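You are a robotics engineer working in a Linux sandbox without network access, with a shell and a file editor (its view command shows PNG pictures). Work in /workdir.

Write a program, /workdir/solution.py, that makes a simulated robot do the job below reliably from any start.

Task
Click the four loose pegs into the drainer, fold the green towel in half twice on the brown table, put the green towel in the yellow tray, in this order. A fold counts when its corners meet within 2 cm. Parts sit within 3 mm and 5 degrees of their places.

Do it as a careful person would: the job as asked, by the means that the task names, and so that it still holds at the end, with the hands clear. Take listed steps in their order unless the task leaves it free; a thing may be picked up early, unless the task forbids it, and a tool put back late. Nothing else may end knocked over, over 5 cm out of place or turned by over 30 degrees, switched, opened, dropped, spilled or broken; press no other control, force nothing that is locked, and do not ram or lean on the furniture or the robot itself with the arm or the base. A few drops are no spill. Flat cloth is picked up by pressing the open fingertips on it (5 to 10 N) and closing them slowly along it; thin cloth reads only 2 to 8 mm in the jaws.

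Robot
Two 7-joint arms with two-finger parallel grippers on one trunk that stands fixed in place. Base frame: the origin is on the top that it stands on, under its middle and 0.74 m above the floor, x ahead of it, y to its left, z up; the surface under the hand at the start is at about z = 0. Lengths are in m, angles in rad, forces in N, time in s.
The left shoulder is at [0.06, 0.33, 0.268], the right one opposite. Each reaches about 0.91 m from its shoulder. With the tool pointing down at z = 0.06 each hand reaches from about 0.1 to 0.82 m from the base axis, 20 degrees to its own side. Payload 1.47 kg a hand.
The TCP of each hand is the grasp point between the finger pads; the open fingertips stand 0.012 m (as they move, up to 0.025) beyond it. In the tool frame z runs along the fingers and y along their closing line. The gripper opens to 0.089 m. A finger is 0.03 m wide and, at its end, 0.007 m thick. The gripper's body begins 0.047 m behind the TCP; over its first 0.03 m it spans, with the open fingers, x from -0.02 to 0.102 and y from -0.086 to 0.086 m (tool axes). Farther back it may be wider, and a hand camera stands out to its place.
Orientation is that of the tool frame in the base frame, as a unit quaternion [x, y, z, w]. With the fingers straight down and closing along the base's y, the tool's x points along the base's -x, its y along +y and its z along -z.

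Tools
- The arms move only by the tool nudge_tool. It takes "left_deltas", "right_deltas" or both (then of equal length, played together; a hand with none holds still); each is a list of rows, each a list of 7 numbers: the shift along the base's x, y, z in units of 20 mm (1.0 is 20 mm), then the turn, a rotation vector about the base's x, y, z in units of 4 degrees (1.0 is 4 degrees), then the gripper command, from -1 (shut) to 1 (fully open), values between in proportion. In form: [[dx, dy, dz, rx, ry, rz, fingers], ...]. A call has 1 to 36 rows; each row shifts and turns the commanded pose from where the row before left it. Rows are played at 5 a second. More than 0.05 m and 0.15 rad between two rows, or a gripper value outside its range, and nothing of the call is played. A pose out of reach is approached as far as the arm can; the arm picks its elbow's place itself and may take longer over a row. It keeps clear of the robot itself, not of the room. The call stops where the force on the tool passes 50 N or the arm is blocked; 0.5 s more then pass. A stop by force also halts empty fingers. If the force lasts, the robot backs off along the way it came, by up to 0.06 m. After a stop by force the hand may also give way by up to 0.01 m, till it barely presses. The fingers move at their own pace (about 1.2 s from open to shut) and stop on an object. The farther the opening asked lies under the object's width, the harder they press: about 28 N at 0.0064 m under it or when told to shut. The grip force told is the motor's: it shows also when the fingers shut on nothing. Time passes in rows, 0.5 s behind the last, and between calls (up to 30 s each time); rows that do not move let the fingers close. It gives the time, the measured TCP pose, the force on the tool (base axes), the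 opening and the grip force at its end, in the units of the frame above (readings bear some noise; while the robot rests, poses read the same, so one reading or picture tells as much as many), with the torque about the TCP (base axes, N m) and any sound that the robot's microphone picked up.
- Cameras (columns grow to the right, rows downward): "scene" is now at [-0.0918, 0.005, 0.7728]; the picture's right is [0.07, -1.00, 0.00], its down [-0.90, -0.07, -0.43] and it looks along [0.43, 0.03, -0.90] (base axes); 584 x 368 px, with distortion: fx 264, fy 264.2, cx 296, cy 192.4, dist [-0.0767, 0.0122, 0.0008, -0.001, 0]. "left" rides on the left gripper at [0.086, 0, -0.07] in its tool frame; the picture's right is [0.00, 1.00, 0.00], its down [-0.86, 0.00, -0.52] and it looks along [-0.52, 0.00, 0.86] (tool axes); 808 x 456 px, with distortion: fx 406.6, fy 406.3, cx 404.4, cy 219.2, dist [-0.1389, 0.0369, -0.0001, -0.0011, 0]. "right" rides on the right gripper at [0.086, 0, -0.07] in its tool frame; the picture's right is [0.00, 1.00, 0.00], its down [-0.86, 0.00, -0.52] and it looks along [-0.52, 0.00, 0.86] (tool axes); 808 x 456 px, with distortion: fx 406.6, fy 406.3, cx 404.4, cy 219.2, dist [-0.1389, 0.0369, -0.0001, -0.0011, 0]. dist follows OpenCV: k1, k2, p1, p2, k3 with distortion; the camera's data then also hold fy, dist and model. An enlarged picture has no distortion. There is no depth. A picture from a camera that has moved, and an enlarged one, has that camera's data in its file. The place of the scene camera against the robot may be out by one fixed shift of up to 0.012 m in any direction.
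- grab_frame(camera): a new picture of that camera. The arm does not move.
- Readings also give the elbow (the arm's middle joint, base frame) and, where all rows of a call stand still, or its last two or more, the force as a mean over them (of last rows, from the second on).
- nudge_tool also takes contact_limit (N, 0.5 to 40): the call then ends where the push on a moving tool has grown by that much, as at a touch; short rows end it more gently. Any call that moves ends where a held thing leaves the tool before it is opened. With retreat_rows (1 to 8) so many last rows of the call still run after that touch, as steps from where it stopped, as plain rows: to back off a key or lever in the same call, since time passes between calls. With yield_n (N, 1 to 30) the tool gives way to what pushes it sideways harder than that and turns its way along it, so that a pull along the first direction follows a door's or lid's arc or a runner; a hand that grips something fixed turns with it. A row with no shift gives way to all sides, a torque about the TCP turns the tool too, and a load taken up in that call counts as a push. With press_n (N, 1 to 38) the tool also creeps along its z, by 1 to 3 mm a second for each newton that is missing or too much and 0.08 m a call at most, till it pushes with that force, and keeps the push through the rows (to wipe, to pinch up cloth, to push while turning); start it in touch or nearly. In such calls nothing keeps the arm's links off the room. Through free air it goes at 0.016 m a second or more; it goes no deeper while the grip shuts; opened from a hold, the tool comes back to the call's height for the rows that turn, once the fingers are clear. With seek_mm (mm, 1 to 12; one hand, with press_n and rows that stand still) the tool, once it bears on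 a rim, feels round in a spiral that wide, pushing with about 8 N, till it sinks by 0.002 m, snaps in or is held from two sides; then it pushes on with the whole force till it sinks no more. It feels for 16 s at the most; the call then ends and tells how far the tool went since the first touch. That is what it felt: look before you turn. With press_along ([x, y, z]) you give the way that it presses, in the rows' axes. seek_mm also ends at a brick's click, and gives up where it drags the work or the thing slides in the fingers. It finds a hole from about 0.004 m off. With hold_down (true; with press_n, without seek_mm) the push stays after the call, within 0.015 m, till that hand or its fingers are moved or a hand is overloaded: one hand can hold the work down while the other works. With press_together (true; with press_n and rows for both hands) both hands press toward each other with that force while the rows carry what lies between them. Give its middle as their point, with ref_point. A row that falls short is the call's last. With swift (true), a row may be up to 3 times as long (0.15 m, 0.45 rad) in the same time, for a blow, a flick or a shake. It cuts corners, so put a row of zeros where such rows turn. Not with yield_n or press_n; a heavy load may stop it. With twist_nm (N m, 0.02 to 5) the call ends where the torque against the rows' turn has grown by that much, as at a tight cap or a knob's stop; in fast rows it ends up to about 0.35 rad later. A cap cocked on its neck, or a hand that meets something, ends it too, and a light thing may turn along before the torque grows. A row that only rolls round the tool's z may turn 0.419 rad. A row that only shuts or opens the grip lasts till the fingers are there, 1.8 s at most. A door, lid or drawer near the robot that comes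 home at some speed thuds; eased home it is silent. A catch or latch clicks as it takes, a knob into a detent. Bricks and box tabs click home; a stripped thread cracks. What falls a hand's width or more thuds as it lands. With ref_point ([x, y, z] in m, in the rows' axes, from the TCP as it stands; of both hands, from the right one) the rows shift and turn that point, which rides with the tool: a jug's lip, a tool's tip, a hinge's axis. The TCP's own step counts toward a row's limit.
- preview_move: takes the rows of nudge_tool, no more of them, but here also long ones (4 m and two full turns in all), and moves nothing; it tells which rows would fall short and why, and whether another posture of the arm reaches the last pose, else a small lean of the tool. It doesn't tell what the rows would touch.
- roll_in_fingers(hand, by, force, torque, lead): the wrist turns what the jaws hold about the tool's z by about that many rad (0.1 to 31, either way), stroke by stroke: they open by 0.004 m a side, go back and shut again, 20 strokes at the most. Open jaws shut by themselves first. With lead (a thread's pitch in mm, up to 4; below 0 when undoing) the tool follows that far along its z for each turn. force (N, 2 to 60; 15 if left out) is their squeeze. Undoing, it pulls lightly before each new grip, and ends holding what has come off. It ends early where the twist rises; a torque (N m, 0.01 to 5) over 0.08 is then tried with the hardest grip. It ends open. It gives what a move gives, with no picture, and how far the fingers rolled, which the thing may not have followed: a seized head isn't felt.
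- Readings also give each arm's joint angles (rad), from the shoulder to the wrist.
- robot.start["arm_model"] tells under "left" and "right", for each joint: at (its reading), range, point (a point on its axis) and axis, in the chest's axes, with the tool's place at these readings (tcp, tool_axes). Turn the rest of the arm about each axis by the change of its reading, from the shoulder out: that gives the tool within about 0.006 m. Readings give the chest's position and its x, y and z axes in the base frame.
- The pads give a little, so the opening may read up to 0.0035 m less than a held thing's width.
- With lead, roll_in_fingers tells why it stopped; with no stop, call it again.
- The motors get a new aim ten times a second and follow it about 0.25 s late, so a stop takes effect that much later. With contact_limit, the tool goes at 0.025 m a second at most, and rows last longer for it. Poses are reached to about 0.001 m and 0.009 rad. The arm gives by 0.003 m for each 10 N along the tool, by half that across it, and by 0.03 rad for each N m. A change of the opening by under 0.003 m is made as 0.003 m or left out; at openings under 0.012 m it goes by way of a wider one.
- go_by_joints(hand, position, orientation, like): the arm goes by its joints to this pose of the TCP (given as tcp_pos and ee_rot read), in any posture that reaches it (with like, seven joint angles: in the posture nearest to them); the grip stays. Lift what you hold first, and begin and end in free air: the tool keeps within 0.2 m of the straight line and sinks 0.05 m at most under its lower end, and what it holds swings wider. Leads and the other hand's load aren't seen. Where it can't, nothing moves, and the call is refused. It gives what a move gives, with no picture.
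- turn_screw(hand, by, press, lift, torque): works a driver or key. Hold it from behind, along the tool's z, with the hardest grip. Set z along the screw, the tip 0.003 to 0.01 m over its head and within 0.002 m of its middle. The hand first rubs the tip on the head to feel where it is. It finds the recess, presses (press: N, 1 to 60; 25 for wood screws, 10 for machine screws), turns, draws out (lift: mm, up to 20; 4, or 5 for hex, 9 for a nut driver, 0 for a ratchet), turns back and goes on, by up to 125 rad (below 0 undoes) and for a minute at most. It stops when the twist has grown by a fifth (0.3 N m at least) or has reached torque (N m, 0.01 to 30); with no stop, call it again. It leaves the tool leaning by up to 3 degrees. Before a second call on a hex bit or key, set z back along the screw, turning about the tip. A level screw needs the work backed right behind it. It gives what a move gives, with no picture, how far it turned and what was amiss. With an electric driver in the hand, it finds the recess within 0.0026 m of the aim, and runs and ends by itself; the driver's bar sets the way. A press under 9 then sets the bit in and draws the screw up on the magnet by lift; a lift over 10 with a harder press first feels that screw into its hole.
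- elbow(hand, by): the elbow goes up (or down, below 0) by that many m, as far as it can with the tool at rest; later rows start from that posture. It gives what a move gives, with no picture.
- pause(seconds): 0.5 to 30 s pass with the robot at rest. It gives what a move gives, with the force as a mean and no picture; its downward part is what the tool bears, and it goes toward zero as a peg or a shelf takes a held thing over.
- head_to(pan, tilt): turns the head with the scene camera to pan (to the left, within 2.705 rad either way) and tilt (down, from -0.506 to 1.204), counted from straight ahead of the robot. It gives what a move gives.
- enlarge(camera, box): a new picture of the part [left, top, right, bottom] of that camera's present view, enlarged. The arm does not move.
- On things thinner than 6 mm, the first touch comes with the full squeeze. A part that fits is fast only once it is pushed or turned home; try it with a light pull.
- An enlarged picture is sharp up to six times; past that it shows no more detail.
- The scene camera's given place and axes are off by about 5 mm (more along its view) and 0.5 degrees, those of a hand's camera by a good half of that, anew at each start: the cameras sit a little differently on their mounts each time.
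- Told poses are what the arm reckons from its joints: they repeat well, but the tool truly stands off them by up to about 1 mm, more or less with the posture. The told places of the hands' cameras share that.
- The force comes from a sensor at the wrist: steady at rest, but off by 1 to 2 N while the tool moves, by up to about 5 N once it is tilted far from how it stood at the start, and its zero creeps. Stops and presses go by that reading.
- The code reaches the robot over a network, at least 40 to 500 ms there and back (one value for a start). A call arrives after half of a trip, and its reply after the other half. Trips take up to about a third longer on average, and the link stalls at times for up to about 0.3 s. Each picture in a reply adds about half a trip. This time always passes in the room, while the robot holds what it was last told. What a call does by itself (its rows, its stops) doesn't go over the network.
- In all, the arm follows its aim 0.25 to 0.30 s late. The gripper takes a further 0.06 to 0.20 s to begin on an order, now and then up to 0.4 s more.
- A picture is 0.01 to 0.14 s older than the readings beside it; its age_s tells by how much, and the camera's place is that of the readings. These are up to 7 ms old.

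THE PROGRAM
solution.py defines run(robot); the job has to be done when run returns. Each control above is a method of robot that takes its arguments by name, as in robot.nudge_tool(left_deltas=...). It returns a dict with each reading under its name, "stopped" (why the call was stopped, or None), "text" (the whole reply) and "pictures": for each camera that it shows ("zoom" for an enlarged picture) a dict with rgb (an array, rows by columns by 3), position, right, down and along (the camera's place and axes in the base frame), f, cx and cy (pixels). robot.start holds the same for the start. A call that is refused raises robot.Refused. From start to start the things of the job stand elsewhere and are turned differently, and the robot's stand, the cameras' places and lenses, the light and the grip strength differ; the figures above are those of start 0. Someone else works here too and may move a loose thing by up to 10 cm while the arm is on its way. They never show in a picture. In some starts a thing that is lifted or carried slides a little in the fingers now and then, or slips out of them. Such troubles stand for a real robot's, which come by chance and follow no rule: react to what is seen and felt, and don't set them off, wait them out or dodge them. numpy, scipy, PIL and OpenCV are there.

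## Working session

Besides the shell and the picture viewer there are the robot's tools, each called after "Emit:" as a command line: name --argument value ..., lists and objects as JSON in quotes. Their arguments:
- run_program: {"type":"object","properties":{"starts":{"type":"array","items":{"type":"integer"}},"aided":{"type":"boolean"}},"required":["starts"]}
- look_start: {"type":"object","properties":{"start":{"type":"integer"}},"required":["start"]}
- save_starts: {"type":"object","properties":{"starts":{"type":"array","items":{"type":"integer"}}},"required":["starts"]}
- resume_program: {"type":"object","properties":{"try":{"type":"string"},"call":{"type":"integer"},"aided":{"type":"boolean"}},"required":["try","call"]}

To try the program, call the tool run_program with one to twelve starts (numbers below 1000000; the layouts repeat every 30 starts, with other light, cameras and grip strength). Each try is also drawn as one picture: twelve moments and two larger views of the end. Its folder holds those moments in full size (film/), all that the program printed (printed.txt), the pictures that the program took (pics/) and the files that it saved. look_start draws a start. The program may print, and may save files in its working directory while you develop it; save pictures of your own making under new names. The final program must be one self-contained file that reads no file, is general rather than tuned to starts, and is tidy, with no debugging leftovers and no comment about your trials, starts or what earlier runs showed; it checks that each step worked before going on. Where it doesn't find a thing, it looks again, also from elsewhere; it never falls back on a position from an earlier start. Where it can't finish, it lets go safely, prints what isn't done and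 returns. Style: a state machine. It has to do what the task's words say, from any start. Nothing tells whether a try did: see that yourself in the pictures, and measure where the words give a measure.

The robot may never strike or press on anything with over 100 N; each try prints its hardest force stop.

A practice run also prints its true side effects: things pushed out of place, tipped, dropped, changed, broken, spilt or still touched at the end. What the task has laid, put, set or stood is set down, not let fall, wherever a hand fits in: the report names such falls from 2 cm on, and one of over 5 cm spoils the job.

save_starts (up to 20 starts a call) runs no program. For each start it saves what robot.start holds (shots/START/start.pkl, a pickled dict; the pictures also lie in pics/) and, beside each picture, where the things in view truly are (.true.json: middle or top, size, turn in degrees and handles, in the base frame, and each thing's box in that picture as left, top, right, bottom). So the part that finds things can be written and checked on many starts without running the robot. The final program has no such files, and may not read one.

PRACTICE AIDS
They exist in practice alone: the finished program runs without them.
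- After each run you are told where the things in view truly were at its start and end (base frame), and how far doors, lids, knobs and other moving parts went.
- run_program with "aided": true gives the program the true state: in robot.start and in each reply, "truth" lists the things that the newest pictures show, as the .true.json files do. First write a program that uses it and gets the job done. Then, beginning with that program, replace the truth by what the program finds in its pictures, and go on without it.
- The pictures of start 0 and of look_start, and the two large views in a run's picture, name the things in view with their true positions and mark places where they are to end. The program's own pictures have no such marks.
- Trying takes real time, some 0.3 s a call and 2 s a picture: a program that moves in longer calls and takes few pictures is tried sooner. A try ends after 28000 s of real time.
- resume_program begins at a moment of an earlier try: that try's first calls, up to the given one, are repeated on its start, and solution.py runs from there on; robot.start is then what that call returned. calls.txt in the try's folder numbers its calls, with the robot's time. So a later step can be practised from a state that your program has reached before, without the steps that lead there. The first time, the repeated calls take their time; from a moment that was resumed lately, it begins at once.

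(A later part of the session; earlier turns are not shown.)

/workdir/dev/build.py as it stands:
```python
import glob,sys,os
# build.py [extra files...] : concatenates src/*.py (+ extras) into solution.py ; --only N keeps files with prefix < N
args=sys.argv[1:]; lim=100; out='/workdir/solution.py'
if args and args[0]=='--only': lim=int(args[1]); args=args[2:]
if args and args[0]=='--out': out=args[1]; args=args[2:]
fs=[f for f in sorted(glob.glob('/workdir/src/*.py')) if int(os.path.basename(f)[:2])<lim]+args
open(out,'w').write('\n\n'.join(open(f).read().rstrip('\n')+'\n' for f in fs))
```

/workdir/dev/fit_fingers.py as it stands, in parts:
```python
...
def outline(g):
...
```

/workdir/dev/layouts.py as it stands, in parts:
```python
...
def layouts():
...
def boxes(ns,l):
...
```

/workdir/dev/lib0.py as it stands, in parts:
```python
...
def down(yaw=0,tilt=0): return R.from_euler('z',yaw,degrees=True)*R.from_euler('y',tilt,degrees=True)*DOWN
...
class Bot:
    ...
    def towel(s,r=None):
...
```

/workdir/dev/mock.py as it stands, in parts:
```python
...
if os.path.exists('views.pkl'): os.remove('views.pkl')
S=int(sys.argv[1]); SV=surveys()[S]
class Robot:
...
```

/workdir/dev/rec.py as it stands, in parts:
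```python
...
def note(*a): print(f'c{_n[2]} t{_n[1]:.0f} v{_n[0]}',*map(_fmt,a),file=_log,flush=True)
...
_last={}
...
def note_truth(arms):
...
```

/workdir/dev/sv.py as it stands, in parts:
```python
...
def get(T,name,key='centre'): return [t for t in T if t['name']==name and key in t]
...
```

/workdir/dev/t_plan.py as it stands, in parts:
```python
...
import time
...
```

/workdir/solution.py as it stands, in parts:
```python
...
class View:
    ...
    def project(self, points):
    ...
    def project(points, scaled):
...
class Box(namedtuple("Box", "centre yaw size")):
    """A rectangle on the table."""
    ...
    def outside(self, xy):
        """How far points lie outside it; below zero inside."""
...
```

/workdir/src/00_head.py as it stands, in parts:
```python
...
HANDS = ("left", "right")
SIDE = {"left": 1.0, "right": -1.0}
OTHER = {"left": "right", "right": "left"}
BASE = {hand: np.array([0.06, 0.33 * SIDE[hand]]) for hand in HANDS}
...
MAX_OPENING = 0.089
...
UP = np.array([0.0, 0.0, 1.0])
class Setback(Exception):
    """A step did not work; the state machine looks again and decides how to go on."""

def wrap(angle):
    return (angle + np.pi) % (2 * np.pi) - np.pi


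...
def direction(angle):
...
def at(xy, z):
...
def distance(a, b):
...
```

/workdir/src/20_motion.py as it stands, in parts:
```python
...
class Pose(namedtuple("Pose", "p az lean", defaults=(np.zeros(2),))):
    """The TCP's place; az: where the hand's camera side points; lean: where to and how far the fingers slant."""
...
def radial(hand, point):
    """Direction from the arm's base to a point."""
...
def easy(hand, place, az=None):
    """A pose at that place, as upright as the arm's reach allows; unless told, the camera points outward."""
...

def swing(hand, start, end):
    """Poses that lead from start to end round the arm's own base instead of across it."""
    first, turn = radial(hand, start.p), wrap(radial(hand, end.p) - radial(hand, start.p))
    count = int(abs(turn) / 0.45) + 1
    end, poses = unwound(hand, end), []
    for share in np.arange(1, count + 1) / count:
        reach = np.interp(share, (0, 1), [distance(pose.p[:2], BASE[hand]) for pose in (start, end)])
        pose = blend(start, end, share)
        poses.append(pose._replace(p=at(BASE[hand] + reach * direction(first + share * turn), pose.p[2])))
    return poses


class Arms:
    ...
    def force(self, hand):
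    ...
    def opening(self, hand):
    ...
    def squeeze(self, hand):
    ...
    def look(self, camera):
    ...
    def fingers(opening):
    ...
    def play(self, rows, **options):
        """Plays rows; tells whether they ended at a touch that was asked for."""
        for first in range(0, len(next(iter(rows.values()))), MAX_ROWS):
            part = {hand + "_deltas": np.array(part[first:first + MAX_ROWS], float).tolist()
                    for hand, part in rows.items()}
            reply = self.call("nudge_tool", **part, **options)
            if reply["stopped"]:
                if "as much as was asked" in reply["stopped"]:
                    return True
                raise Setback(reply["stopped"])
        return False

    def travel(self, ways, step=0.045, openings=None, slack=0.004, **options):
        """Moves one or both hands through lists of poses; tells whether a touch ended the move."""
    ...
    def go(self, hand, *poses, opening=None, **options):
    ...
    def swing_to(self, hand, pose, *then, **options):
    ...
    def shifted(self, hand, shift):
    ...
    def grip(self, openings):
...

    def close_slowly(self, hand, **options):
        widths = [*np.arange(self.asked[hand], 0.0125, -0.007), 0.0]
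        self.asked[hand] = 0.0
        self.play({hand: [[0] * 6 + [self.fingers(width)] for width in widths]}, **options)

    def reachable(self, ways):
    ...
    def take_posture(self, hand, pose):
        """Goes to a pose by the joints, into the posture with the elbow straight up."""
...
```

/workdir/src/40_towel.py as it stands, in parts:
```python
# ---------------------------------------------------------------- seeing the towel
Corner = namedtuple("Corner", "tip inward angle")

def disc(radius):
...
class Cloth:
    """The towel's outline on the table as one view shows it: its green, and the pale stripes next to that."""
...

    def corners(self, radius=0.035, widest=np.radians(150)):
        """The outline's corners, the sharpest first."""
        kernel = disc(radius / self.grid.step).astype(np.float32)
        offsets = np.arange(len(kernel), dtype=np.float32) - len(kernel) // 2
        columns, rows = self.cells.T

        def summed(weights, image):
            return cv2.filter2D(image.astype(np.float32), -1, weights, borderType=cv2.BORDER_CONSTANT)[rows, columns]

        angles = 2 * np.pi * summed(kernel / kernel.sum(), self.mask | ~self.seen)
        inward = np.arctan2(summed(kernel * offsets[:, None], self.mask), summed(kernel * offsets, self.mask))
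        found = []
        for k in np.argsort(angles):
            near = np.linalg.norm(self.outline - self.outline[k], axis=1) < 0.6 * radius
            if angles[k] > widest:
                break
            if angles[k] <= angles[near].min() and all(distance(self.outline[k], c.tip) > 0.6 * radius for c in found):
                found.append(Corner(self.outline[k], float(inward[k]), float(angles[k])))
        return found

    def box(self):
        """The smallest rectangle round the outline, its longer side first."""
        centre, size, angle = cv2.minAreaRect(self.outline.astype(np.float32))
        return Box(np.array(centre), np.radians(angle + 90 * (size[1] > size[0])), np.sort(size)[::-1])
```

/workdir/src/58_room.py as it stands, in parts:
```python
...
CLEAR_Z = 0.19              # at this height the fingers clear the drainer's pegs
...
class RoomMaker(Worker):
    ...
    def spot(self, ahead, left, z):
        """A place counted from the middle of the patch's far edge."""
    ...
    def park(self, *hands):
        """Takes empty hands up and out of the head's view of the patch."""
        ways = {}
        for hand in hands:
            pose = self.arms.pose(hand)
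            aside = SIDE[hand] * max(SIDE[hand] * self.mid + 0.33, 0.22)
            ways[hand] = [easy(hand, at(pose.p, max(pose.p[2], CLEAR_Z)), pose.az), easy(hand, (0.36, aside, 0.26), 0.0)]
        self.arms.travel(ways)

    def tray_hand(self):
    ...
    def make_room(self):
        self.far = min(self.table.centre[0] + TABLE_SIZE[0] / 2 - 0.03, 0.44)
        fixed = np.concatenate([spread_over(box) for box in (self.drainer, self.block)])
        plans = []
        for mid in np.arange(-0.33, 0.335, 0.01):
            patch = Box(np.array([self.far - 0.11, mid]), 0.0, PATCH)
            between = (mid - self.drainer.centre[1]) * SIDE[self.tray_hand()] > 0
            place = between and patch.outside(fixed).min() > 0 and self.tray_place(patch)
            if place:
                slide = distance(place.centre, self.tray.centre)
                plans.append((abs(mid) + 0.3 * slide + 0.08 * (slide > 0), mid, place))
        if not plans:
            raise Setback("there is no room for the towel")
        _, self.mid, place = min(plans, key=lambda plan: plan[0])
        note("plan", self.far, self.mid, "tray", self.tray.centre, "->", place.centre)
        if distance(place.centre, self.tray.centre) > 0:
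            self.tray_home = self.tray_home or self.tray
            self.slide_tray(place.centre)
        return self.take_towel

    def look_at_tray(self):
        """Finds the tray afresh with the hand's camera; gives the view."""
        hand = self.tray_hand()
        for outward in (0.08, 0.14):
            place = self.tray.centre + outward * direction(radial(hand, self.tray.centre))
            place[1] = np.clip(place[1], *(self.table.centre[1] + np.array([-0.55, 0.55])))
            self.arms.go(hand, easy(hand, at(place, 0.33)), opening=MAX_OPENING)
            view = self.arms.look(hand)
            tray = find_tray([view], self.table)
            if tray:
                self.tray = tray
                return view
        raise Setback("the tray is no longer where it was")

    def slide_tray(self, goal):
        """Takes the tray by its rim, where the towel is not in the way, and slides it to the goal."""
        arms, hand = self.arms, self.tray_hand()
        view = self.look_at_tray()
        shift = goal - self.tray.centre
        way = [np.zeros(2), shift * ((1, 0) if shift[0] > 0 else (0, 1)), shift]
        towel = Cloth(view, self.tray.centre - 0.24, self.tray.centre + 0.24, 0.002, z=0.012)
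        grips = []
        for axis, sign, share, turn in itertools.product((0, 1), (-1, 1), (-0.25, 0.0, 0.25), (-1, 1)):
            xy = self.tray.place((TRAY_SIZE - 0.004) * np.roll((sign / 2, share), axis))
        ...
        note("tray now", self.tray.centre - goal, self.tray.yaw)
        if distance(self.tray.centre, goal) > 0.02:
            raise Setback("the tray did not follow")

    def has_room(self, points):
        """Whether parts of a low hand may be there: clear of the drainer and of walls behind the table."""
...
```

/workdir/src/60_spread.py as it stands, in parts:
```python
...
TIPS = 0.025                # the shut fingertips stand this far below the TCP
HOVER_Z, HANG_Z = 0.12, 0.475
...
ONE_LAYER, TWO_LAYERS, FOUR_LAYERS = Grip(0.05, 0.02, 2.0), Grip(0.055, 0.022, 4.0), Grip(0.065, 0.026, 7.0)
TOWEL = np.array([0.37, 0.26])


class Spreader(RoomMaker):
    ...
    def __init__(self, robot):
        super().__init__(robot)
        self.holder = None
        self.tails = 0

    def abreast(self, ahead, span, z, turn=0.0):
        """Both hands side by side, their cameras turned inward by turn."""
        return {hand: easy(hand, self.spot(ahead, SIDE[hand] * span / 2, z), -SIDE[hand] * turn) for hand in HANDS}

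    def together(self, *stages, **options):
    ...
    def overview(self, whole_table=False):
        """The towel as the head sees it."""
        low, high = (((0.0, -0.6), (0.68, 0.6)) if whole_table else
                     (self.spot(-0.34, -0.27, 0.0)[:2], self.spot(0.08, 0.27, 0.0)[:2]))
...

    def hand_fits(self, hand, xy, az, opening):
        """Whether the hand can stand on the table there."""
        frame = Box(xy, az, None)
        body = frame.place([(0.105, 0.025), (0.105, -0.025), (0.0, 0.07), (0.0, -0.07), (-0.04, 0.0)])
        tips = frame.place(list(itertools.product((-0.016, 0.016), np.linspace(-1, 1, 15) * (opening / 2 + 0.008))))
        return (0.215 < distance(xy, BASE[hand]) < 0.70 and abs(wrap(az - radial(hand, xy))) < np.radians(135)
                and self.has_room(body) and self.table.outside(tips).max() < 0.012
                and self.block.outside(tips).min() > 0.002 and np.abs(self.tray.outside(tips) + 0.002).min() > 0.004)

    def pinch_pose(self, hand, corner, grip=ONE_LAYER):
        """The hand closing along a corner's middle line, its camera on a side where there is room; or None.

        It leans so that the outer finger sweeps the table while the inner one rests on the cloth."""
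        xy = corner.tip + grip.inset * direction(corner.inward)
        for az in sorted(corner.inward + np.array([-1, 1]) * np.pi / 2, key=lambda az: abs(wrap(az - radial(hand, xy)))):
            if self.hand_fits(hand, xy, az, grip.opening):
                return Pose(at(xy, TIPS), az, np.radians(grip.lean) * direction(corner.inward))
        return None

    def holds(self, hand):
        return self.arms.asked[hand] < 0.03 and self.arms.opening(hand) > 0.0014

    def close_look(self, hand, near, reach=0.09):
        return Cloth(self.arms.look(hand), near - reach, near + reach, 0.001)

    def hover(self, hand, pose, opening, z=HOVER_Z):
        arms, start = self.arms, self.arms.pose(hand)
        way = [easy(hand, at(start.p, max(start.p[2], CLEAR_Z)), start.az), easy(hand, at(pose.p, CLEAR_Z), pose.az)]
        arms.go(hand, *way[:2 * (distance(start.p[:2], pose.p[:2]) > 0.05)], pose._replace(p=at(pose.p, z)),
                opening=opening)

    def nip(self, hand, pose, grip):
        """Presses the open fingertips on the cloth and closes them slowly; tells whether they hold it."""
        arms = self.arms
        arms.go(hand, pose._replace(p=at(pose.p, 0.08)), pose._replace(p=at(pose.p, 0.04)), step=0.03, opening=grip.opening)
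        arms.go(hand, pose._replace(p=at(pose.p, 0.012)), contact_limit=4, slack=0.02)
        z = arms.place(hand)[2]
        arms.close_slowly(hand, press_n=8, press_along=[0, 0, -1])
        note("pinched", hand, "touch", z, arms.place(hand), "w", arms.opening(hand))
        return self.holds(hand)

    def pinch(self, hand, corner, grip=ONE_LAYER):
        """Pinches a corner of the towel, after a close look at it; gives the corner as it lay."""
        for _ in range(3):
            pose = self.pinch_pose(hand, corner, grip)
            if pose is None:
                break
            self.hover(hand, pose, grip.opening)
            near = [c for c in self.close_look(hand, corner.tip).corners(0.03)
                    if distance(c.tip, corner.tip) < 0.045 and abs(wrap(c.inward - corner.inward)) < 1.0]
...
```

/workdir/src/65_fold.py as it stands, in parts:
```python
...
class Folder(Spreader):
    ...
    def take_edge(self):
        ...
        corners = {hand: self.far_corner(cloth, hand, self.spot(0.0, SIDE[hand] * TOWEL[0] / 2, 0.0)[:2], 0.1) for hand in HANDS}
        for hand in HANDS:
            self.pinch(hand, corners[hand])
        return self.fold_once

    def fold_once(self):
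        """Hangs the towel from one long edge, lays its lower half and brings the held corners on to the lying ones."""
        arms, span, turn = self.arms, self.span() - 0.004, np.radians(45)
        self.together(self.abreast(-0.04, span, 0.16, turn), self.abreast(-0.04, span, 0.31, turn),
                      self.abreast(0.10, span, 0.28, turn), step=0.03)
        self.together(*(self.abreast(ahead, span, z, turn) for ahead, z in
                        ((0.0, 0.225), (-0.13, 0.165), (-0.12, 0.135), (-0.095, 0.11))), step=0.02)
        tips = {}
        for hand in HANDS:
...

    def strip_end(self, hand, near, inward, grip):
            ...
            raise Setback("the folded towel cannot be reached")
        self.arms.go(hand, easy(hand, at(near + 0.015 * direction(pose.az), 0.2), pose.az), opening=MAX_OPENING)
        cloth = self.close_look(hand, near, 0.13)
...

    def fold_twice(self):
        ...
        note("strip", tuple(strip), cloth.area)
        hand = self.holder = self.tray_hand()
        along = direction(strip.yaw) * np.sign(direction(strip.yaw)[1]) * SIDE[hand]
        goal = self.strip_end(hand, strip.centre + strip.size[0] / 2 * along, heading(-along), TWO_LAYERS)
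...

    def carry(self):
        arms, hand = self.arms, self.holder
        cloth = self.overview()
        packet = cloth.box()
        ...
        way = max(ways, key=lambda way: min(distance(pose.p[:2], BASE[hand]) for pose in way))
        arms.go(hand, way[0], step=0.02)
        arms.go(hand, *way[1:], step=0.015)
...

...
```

View /workdir/view/a.png

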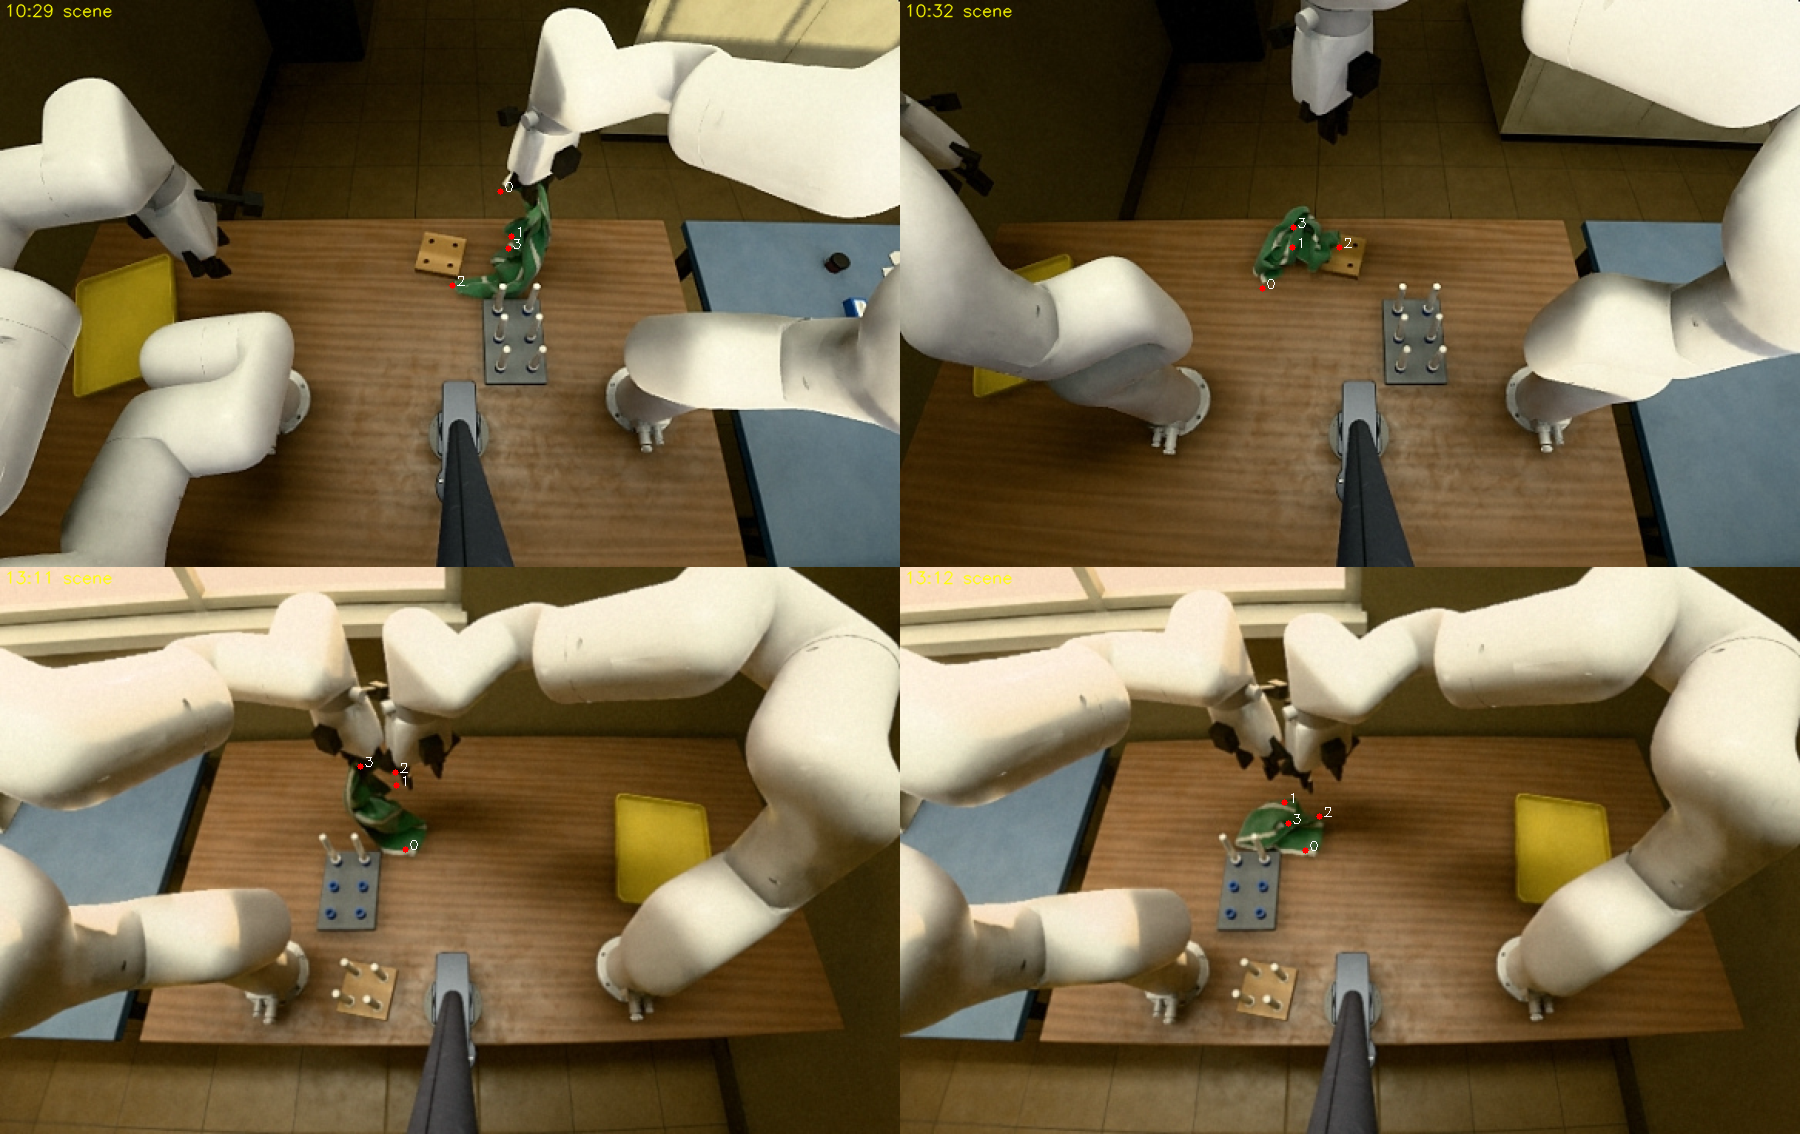

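```bash
cd /workdir
python - <<'E'
import re
def sub(f,a,b,n=1):
    s=open(f).read(); assert a in s,(f,a); open(f,'w').write(s.replace(a,b,n))
sub('src/00_head.py','''def wrap(angle):''','''class Slipped(Setback):
    """What was held has left the fingers."""


def wrap(angle):''')
f='src/20_motion.py'
sub(f,'''def swing(hand, start, end):''','''def swing(hand, start, end, count=None):''')
sub(f,'''    count = int(abs(turn) / 0.45) + 1
''','''    count = count or int(abs(turn) / 0.45) + 1
''')
sub(f,'''                raise Setback(reply["stopped"])
        return False''','''                raise (Slipped if "left the tool" in reply["stopped"] else Setback)(reply["stopped"])
        return False''')
sub(f,'''    def close_slowly(self, hand, **options):
        widths = [*np.arange(self.asked[hand], 0.0125, -0.007), 0.0]
        self.asked[hand] = 0.0
        self.play({hand: [[0] * 6 + [self.fingers(width)] for width in widths]}, **options)
''','''    def close_pressing(self, hand, opening):
        """Closes the fingers slowly while their tips press down."""
        widths = [*np.arange(self.asked[hand], max(0.0125, opening + 0.003), -0.007), opening]
        self.asked[hand] = opening
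        self.play({hand: [[0] * 6 + [self.fingers(width)] for width in widths]}, press_n=8, press_along=[0, 0, -1])
''')
f='src/58_room.py'
sub(f,'''        ways = {}
        for hand in hands:
            pose = self.arms.pose(hand)
            aside = SIDE[hand] * max(SIDE[hand] * self.mid + 0.33, 0.22)
            ways[hand] = [easy(hand, at(pose.p, max(pose.p[2], CLEAR_Z)), pose.az), easy(hand, (0.36, aside, 0.26), 0.0)]
        self.arms.travel(ways)
''','''        arms = self.arms
        rests = {hand: easy(hand, (0.36, SIDE[hand] * max(SIDE[hand] * self.mid + 0.33, 0.22), 0.26), 0.0) for hand in hands}
        ways = {hand: self.route(hand, rest) for hand, rest in rests.items() if distance(arms.place(hand), rest.p) > 0.01}
        if ways:
            arms.travel(ways)
        for hand in hands:
            if abs(arms.reading[hand + "_joint angles"][2]) > 0.5:
                note("posture", hand, arms.reading[hand + "_joint angles"])
                arms.take_posture(hand, rests[hand])

    def route(self, hand, goal):
        """A way over everything that stands on the table, to a pose or, if that is low, to above it."""
        start, end = (pose if pose.p[2] > CLEAR_Z else easy(hand, at(pose.p, CLEAR_Z), pose.az)
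                      for pose in (self.arms.pose(hand), goal))
        return [start] + swing(hand, start, end, 4)
''')
sub(f,'''TABLE_SIZE[0] / 2 - 0.03, 0.44)''','''TABLE_SIZE[0] / 2 - 0.045, 0.44)''')
sub(f,'''        return self.take_towel
''','''        return self.take_corner
''')
sub(f,'''            self.arms.go(hand, easy(hand, at(place, 0.33)), opening=MAX_OPENING)''','''            self.arms.go(hand, *self.route(hand, easy(hand, at(place, 0.33))), opening=MAX_OPENING)''')
s=open('src/60_spread.py').read()
head=s[:s.index('    def hand_fits')]
head=head.replace('''        self.holder = None
        self.tails = 0
''','''        self.holder = None

    @property
    def lead(self):
        """The hand whose arm stands nearer to the patch."""
        return "left" if self.mid > 0 else "right"
''').replace('''    def abreast(self, ahead, span, z, turn=0.0):
        """Both hands side by side, their cameras turned inward by turn."""
        return {hand: easy(hand, self.spot(ahead, SIDE[hand] * span / 2, z), -SIDE[hand] * turn) for hand in HANDS}
''','''    def abreast(self, ahead, span, z, turn=0.0):
        """Both hands side by side, their cameras turned inward by turn."""
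        return {hand: easy(hand, self.spot(ahead, SIDE[hand] * span / 2, z), -SIDE[hand] * turn) for hand in HANDS}
''').replace("(0.68, 0.6)","(0.68, 0.7)")
open('src/60_spread.py','w').write(head+'''    def hand_fits(self, hand, xy, az, opening):
        """Whether the hand can stand on the table there."""
        frame, other = Box(xy, az, None), self.arms.pose(OTHER[hand])
        body = frame.place([(0.105, 0.025), (0.105, -0.025), (0.0, 0.07), (0.0, -0.07), (-0.04, 0.0)])
        tips = frame.place(list(itertools.product((-0.016, 0.016), np.linspace(-1, 1, 15) * (opening / 2 + 0.008))))
        return (0.215 < distance(xy, BASE[hand]) < 0.70 and abs(wrap(az - radial(hand, xy))) < np.radians(135)
                and self.has_room(body) and np.linalg.norm(body - other.p[:2], axis=1).min() > 0.11
                and self.table.outside(tips).max() < 0.012 and self.block.outside(tips).min() > 0.002
                and np.abs(self.tray.outside(tips) + 0.002).min() > 0.004)

    def pinch_pose(self, hand, corner, grip=ONE_LAYER):
        """The hand closing along a corner's middle line, its camera on a side where there is room; or None.

        It leans so that the outer finger sweeps the table while the inner one rests on the cloth."""
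        xy = corner.tip + grip.inset * direction(corner.inward)
        for az in sorted(corner.inward + np.array([-1, 1]) * np.pi / 2, key=lambda az: abs(wrap(az - radial(hand, xy)))):
            if self.hand_fits(hand, xy, az, grip.opening):
                return Pose(at(xy, TIPS), az, np.radians(grip.lean) * direction(corner.inward))
        return None

    def holds(self, hand):
        return self.arms.asked[hand] < 0.02 and self.arms.opening(hand) > 0.0014

    def holds_corner(self, hand):
        """Only at one of its own corners is the towel's outline both pointed and a single layer."""
        return self.holds(hand) and self.arms.asked[hand] == 0 and self.arms.opening(hand) < 0.0037

    def close_look(self, hand, near, reach=0.09):
        return Cloth(self.arms.look(hand), near - reach, near + reach, 0.001)

    def hover(self, hand, pose, opening, z=HOVER_Z):
        way = self.route(hand, pose) if distance(self.arms.place(hand)[:2], pose.p[:2]) > 0.05 else []
        self.arms.go(hand, *way, pose._replace(p=at(pose.p, z)), opening=opening)

    def nip(self, hand, pose, grip):
        """Presses the open fingertips on the cloth and closes them slowly; tells whether they hold it.

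        Where one layer is meant and more are felt, the fingers don't shut: a hard grip would knot them."""
        arms = self.arms
        arms.go(hand, pose._replace(p=at(pose.p, 0.08)), pose._replace(p=at(pose.p, 0.05)), step=0.03, opening=grip.opening)
        arms.go(hand, pose._replace(p=at(pose.p, 0.012)), contact_limit=4, slack=0.02)
        felt = [arms.place(hand)[2]]
        try:
            if grip is ONE_LAYER:
                arms.close_pressing(hand, 0.007)
                felt += [arms.opening(hand), arms.squeeze(hand)]
                arms.go(hand, arms.shifted(hand, 0.006 * UP), slack=0.02)
                felt += [arms.opening(hand), arms.squeeze(hand), arms.force(hand)[2]]
                if arms.squeeze(hand) < 3:
                    arms.grip({hand: 0.0})
            else:
                arms.close_pressing(hand, 0.0)
        except Slipped:
            return False
        note("pinched", hand, felt, arms.place(hand), "w", arms.opening(hand))
        return self.holds(hand)

    def pinch(self, hand, corner):
        """Pinches a corner of the towel, after a close look at it; tells whether the fingers hold the towel."""
        for _ in range(3):
            pose = self.pinch_pose(hand, corner)
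            if pose is None:
                break
            self.hover(hand, pose, ONE_LAYER.opening)
            near = [c for c in self.close_look(hand, corner.tip).corners(0.03)
                    if distance(c.tip, corner.tip) < 0.045 and abs(wrap(c.inward - corner.inward)) < 1.0]
            corner = min(near, key=lambda c: distance(c.tip, corner.tip) + 0.03 * c.flaw, default=None)
            note("corner", hand, corner and tuple(corner), true_near(corner))
            pose = corner and self.pinch_pose(hand, corner)
            if pose is None:
                break
            if self.nip(hand, pose, ONE_LAYER):
                return True
            self.let_go(hand)
        return False

    def let_go(self, *hands):
        self.arms.grip({hand: 0.05 for hand in hands})

    def stretch(self, z, turn=0.0):
        """Lifts the towel between both hands and draws it taut; gives their span."""
        ahead, span = -0.06, np.clip(self.span(), 0.22, 0.30)
        self.together(self.abreast(ahead, span, z, turn))
        self.together(self.abreast(ahead, 0.44, z, turn), contact_limit=2)
        note("stretch", self.span(), [self.arms.opening(h) for h in HANDS])
        if not all(self.holds(hand) for hand in HANDS):
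            raise Setback("the towel slipped out")
        return self.span()

    def take_corner(self):
        """Takes the towel, as it lies, by what looks most like one of its corners."""
        self.park(*HANDS)
        cloth = self.overview(whole_table=True)
        note_truth(self.arms)
        choices = sorted(itertools.product(cloth.corners(), HANDS), key=lambda choice: choice[0].flaw
                         - 4 * distance(choice[0].tip, cloth.outline.mean(0)) + 0.6 * (choice[1] != self.lead))
        for corner, hand in [choice for choice in choices if self.pinch_pose(choice[1], choice[0])][:3]:
            if self.pinch(hand, corner):
                self.holder = hand
                return self.lift_towel
            self.park(hand)
        raise Setback("no corner of the towel could be pinched")

    def lift_towel(self):
        """Lifts it step by step, closing the fingers further as layers slide out of them."""
        arms, hand = self.arms, self.holder
        start, end = arms.pose(hand), self.in_lane(hand, -0.17, 0.42)
        for share in ((1.0,) if arms.asked[hand] == 0 else (0.2, 0.45, 0.7, 1.0)):
            try:
                arms.go(hand, easy(hand, at(start.p + (end.p - start.p) * share / 3, start.p[2] + 0.36 * share), start.az), step=0.025)
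            except Slipped:
                note("slipping")
            while arms.asked[hand] > 0 and arms.squeeze(hand) < 2:
                arms.grip({hand: arms.asked[hand] - 0.0035 if arms.asked[hand] > 0.005 else 0.0})
            note("lifted", arms.asked[hand], arms.opening(hand), arms.squeeze(hand))
            if not self.holds(hand):
                raise Setback("the towel slipped out")
        return self.take_tail if hand == self.lead and self.holds_corner(hand) else self.lay_out

    def in_lane(self, hand, along, z):
        """A pose over the lane that crosses the patch toward the leading hand's side."""
        place = self.spot(-0.06, along * SIDE[self.lead], z)
        place[1] = np.clip(place[1], BASE[hand][1] - 0.6, BASE[hand][1] + 0.6)
        return easy(hand, place)

    def lay_out(self):
        """Lays the towel down at full length, so that its corners may come free."""
        arms, hand = self.arms, self.holder
        arms.swing_to(hand, self.in_lane(hand, -0.19, 0.44), step=0.03)
        arms.go(hand, *(self.in_lane(hand, *point) for point in ((-0.09, 0.31), (0.18, 0.11), (0.19, 0.06))), step=0.03)
        self.let_go(hand)
        return self.take_corner

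    def take_tail(self):
        """Hung from a corner the towel ends in the opposite one: trails that on to the table and pinches it."""
        arms, holder, picker = self.arms, self.lead, OTHER[self.lead]
        for _ in range(2):
            arms.go(holder, easy(holder, at(arms.place(holder), 0.38), arms.pose(holder).az), step=0.03)
            arms.swing_to(holder, self.in_lane(holder, -0.19, HANG_Z), step=0.03)
            arms.go(holder, self.in_lane(holder, 0.08, 0.33), self.in_lane(holder, 0.23, 0.21), step=0.03)
            cloth = self.overview()
            note_truth(arms)
            if not self.holds(holder):
                raise Setback("the towel slipped out")
            tails = [c for c in cloth.corners() if self.pinch_pose(picker, c)]
            tail = min(tails, key=lambda c: SIDE[holder] * c.tip[1] + 0.08 * c.flaw, default=None)
            if tail and self.pinch(picker, tail) and self.holds_corner(picker):
                return self.open_up
            self.let_go(picker)
            self.park(picker)
        return self.lay_out

    def open_up(self):
        """The span between two held corners tells which they are."""
        span = self.stretch(0.33)
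        if span < 0.27:
            raise Setback("the towel does not open")
        return self.take_ear if span > 0.365 else self.lay_flat

    def take_ear(self):
        """Held by its diagonal the towel lets its other corners hang: lays them down and pinches one."""
        arms, span = self.arms, self.span() - 0.012
        self.together(self.abreast(0.05, span, 0.255), step=0.03)
        self.together(self.abreast(-0.08, span, 0.19), self.abreast(-0.17, span, 0.10), step=0.025)
        cloth = self.overview()
        note_truth(arms)
        ears = [c for c in cloth.corners() if abs(wrap(c.inward - np.pi)) < 0.9 and abs(c.tip[1] - self.mid) < 0.13]
        note("ears", [tuple(c) for c in ears])
        if not ears:
            raise Setback("no corner of the towel lies free")
        ear = max(ears, key=lambda c: c.tip[0] - 0.05 * c.flaw)
        picker = "left" if ear.tip[1] > self.mid else "right"
        self.let_go(picker)
        if not (self.pinch(picker, ear) and self.holds_corner(picker) and 0.27 < self.stretch(0.33, CORNER_TURN) < 0.365):
            raise Setback("a long edge of the towel was not found")
        return self.lay_flat

    def lay_flat(self):
        """Lays the towel, hanging from a long edge, on the patch: its lower edge comes to lie farthest."""
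        span = self.span() - 0.008
        self.together(self.abreast(0.09, span, 0.285, CORNER_TURN), step=0.03)
        self.together(*(self.abreast(ahead, span, z, CORNER_TURN) for ahead, z in
                        ((-0.03, 0.225), (-0.17, 0.125), (-0.18, 0.06))), step=0.025)
        self.let_go(*HANDS)
        self.park(*HANDS)
        return self.take_edge
''')
sub('src/60_spread.py','TOWEL = np.array([0.37, 0.26])','TOWEL = np.array([0.37, 0.26])\nCORNER_TURN = np.radians(45)')
f='src/40_towel.py'
sub(f,'Corner = namedtuple("Corner", "tip inward angle")','Corner = namedtuple("Corner", "tip inward flaw")     # flaw: how far from square it is, near its tip and farther in')
s=open(f).read()
a=s.index('    def corners('); b=s.index('    def box(')
open(f,'w').write(s[:a]+'''    def angles(self, radius):
        """At each point of the outline: the angle that the cloth fills within radius, and which way it lies."""
        kernel = disc(radius / self.grid.step).astype(np.float32)
        offsets = np.arange(len(kernel), dtype=np.float32) - len(kernel) // 2
        columns, rows = self.cells.T

        def summed(weights, image):
            return cv2.filter2D(image.astype(np.float32), -1, weights, borderType=cv2.BORDER_CONSTANT)[rows, columns]

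        return (2 * np.pi * summed(kernel / kernel.sum(), self.mask | ~self.seen),
                np.arctan2(summed(kernel * offsets[:, None], self.mask), summed(kernel * offsets, self.mask)))

    def corners(self, radius=0.035, widest=np.radians(150)):
        """The outline's corners, the sharpest first."""
        (angles, inward), (tip_angles, _) = self.angles(radius), self.angles(0.012)
        found = []
        for k in np.argsort(angles):
            near = np.linalg.norm(self.outline - self.outline[k], axis=1) < 0.6 * radius
            if angles[k] > widest:
                break
            if angles[k] <= angles[near].min() and all(distance(self.outline[k], c.tip) > 0.6 * radius for c in found):
                flaw = abs(angles[k] - 1.7) + abs(tip_angles[near].min() - 1.9)
                found.append(Corner(self.outline[k], float(inward[k]), float(flaw)))
        return found

'''+s[b:])
f='src/65_fold.py'
sub(f,'''        for hand in HANDS:
            self.pinch(hand, corners[hand])
''','''        if not all(self.pinch(hand, corners[hand]) and self.holds_corner(hand) for hand in HANDS):
            raise Setback("a far corner of the towel could not be pinched")
''')
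sub(f,'''        arms, span, turn = self.arms, self.span() - 0.004, np.radians(45)''','''        arms, span, turn = self.arms, self.span() - 0.004, CORNER_TURN''')
sub(f,'''self.abreast(0.10, span, 0.28, turn), step=0.03)''','''self.abreast(0.09, span, 0.28, turn), step=0.03)''')
sub(f,'''        self.together(*(self.abreast(ahead, span, z, turn) for ahead, z in
                        ((0.0, 0.225), (-0.13, 0.165), (-0.12, 0.135), (-0.095, 0.11))), step=0.02)
''','''        peering = {hand: pose._replace(lean=np.radians(15) * direction(pose.az))
                   for hand, pose in self.abreast(-0.09, span, 0.11, turn).items()}
        self.together(*(self.abreast(ahead, span, z, turn) for ahead, z in
                        ((-0.01, 0.225), (-0.135, 0.165), (-0.125, 0.135))), peering, step=0.02)
''')
sub(f,'''        hand = self.holder = self.tray_hand()
        along = direction(strip.yaw) * np.sign(direction(strip.yaw)[1]) * SIDE[hand]''','''        hand = self.lead
        along = direction(strip.yaw) * np.sign(direction(strip.yaw)[1]) * SIDE[self.tray_hand()]''')
sub(f,'''        arms, hand = self.arms, self.holder
        cloth''','''        arms, hand = self.arms, self.tray_hand()
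        cloth''')
sub(f,'''        self.arms.go(hand, easy(hand, at(near + 0.015 * direction(pose.az), 0.2), pose.az), opening=MAX_OPENING)''','''        self.arms.go(hand, *self.route(hand, easy(hand, at(near + 0.015 * direction(pose.az), 0.2), pose.az)), opening=MAX_OPENING)''')
sub(f,'''        arms.go(hand, way[0], step=0.02)''','''        arms.swing_to(hand, way[0], step=0.02)''')
E
cat >> dev/rec.py <<'E'
def true_near(corner):
    if corner is None or 'own' not in _last: return ''
    d=np.linalg.norm(_last['own'][:,:2]-corner.tip,axis=1); return f'true#{d.argmin()} {d.min()*1000:.0f}mm z{_last["own"][d.argmin(),2]:.3f}'
import time as _tm; _t0=_tm.time()
E
cat > dev/x_cloth.py <<'E'
import traceback
class Dev(Job,Folder):
    n=0
    def pegs_done(self): return self.make_room
    def put_down(self):
        held=[h for h in HANDS if self.holds(h)]
        if len(held)==2: self.together(self.abreast(-.04,min(self.span(),.3),.25),self.abreast(-.15,min(self.span(),.3),.07),step=.03)
        elif held:
            self.holder=held[0]; self.let_go(OTHER[held[0]]); self.park(OTHER[held[0]]); return self.lift_towel
        self.let_go(*HANDS); return self.take_corner
    def go_on(self,state):
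        while state:
            note('state',state.__name__,int(_tm.time()-_t0))
            try: state=state()
            except Setback as s:
                note('SETBACK',s); self.arms.look('scene'); note_truth(self.arms); self.n+=1
                if self.n>2 or self.far is None or state.__name__ in('make_room','carry','tidy_up','fold_twice') or 'limit' in str(s) or 'blocked' in str(s): return
                state=self.put_down
            except Exception: note(traceback.format_exc()); return
            if _n[1]>520: return
    def survey(self):
        nxt=super().survey()
        return self.make_room if self.table.centre[0]>.25 and SKIP_FLIPPED_PEGS else nxt
SKIP_FLIPPED_PEGS=True
def run(robot):
    j=Dev(robot); j.go_on(j.begin)
E
cat > dev/lg.sh <<'E'
#!/bin/bash
# lg.sh RUN [grep-pattern to keep] [width]
for d in /workdir/runs/$1_start*; do echo "== ${d##*/}"; grep -E "${2:-.}" $d/log.txt | sed 's/ tcp .*//; s/\b0\.\([0-9]\)/.\1/g; s/; the commanded.*//' | cut -c1-${3:-170}; done
E
cd dev; python t_plan.py; cd ..; python dev/build.py dev/rec.py dev/x_cloth.py; sed -i 's/distance(self.tray.centre, goal) > 0.02/False/' solution.py; python dev/mock.py 5 | tail -22 | cut -c1-200;  python dev/build.py dev/rec.py dev/x_cloth.py
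```

```text
c10 t0 v5 plan 0.44 2.776e-16 tray [0.293,-0.316] -> [0.338,-0.361]
c15 t0 v6 rim [0.3784,-0.3723] 1.411 0.002 [0.,0.,0.]
c16 t0 v6 slid [0.,0.,0.]
c20 t0 v7 tray now [-0.041,-0.052] 2.972
c20 t0 v7 state take_corner 4
c24 t0 v9 corner left None 
c29 t0 v10 corner left None 
c34 t0 v11 corner left None 
c35 t0 v11 SETBACK no corner of the towel could be pinched
c36 t0 v12 state put_down 4
c37 t0 v12 state take_corner 4
c40 t0 v14 corner left None 
c45 t0 v15 corner left None 
c50 t0 v16 corner left None 
c51 t0 v16 SETBACK no corner of the towel could be pinched
c52 t0 v17 state put_down 4
c53 t0 v17 state take_corner 4
c56 t0 v19 corner left None 
c61 t0 v20 corner left None 
c66 t0 v21 corner left None 
c67 t0 v21 SETBACK no corner of the towel could be pinched
```

```bash
cd /workdir; cat > dev/mock2.py <<'E'
# dry run of the cloth states on a kinematic mock with a synthetic top-down picture per state
import sys,os,pickle,runpy,numpy as np,cv2
sys.argv=[sys.argv[0],sys.argv[1] if len(sys.argv)>1 else '20']
src=open('/workdir/dev/mock.py').read().split("runpy.run_path")[0]; exec(src)
from layouts import layouts,boxes
ns=runpy.run_path('/workdir/solution.py'); ns=ns['run'].__globals__
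rb=Robot(); j=(ns.get('Dev') or ns['Job'])(rb); j.table,j.tray,j.drainer,j.block=boxes(ns,layouts()[S]); j.far,j.mid=.44,-.08
j.tray_home=j.tray; j.tray=j.tray._replace(centre=j.tray.centre+(.015,-.045))
shape={}
def pic():
    im=np.full((1400,1400,3),(170,115,70),np.uint8); v=dict(rgb=im,position=[.3,0,1.],right=[0,-1,0],down=[-1,0,0],along=[0,0,-1],f=1000.,cx=700,cy=700)
    V=ns['View'](v); q=np.array([(1,1),(1,-1),(-1,-1),(-1,1)])/2
    cv2.fillPoly(im,[V.project(ns['at'](j.tray.place(j.tray.size*q),.022)).astype(np.int32)],(200,180,20))
    b=shape['b']; cv2.fillPoly(im,[V.project(ns['at'](b.place(b.size*q),0.)).astype(np.int32)],(50,130,70)); return ns['View'](v)
j.arms.look=lambda c:pic(); j.arms.enlarge=lambda *a:pic()
def B(x,y,a,w,h): return ns['Box'](np.array([j.far+x,j.mid+y]),a,np.array([w,h]))
flat=B(-.11,0,0,.22,.37); strip=B(-.067,0,0,.135,.37); packet=B(-.067,-.0925,0,.135,.185)
for name,b in [('take_corner',B(-.15,0,.3,.2,.1)),('lift_towel',flat),('lay_out',flat),('take_corner',B(-.15,0,.3,.2,.1)),('take_tail',B(-.06,-.05,.78,.12,.12)),('open_up',flat),('take_ear',B(-.1,.05,.78,.14,.14)),('lay_flat',flat),('take_edge',flat),('fold_once',flat),('fold_twice',strip),('carry',packet),('tidy_up',j.tray._replace(size=np.array([.185,.135])))]+[(n,flat) for n in os.environ.get('MORE','').split()]:
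    shape['b']=b
    if not hasattr(j,name): print(name,'missing'); continue
    try: r=getattr(j,name)(); print(name,'->',r and r.__name__)
    except ns['Setback'] as e: print(name,'SETBACK',e)
E
python dev/mock2.py
```

```text
Traceback (most recent call last):
  File "/workdir/dev/mock2.py", line 4, in <module>
    src=open('/workdir/dev/mock.py').read().split("runpy.run_path")[0]; exec(src)
                                                                        ~~~~^^^^^
  File "<string>", line 7, in <module>
KeyError: 20
```

```bash
cd /workdir; sed -i 's/SV=surveys()\[S\]/SV=surveys().get(S)/' dev/mock.py; python dev/mock2.py
```

```text
take_corner -> lift_towel
lift_towel -> take_tail
lay_out -> take_corner
take_corner -> lift_towel
take_tail -> open_up
open_up -> take_ear
take_ear SETBACK a long edge of the towel was not found
lay_flat -> take_edge
take_edge -> fold_once
fold_once -> fold_twice
fold_twice SETBACK the folded towel cannot be reached
carry -> tidy_up
tidy_up -> None
```

```bash
cd /workdir; sed -i 's/SIDE\[hand\] \* self.mid + 0.33, 0.22/SIDE[hand] * self.mid + 0.38, 0.22/' src/58_room.py; python dev/build.py dev/rec.py dev/x_cloth.py; python dev/mock2.py | tail -3
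```

```text
fold_twice -> carry
carry -> tidy_up
tidy_up -> None
```

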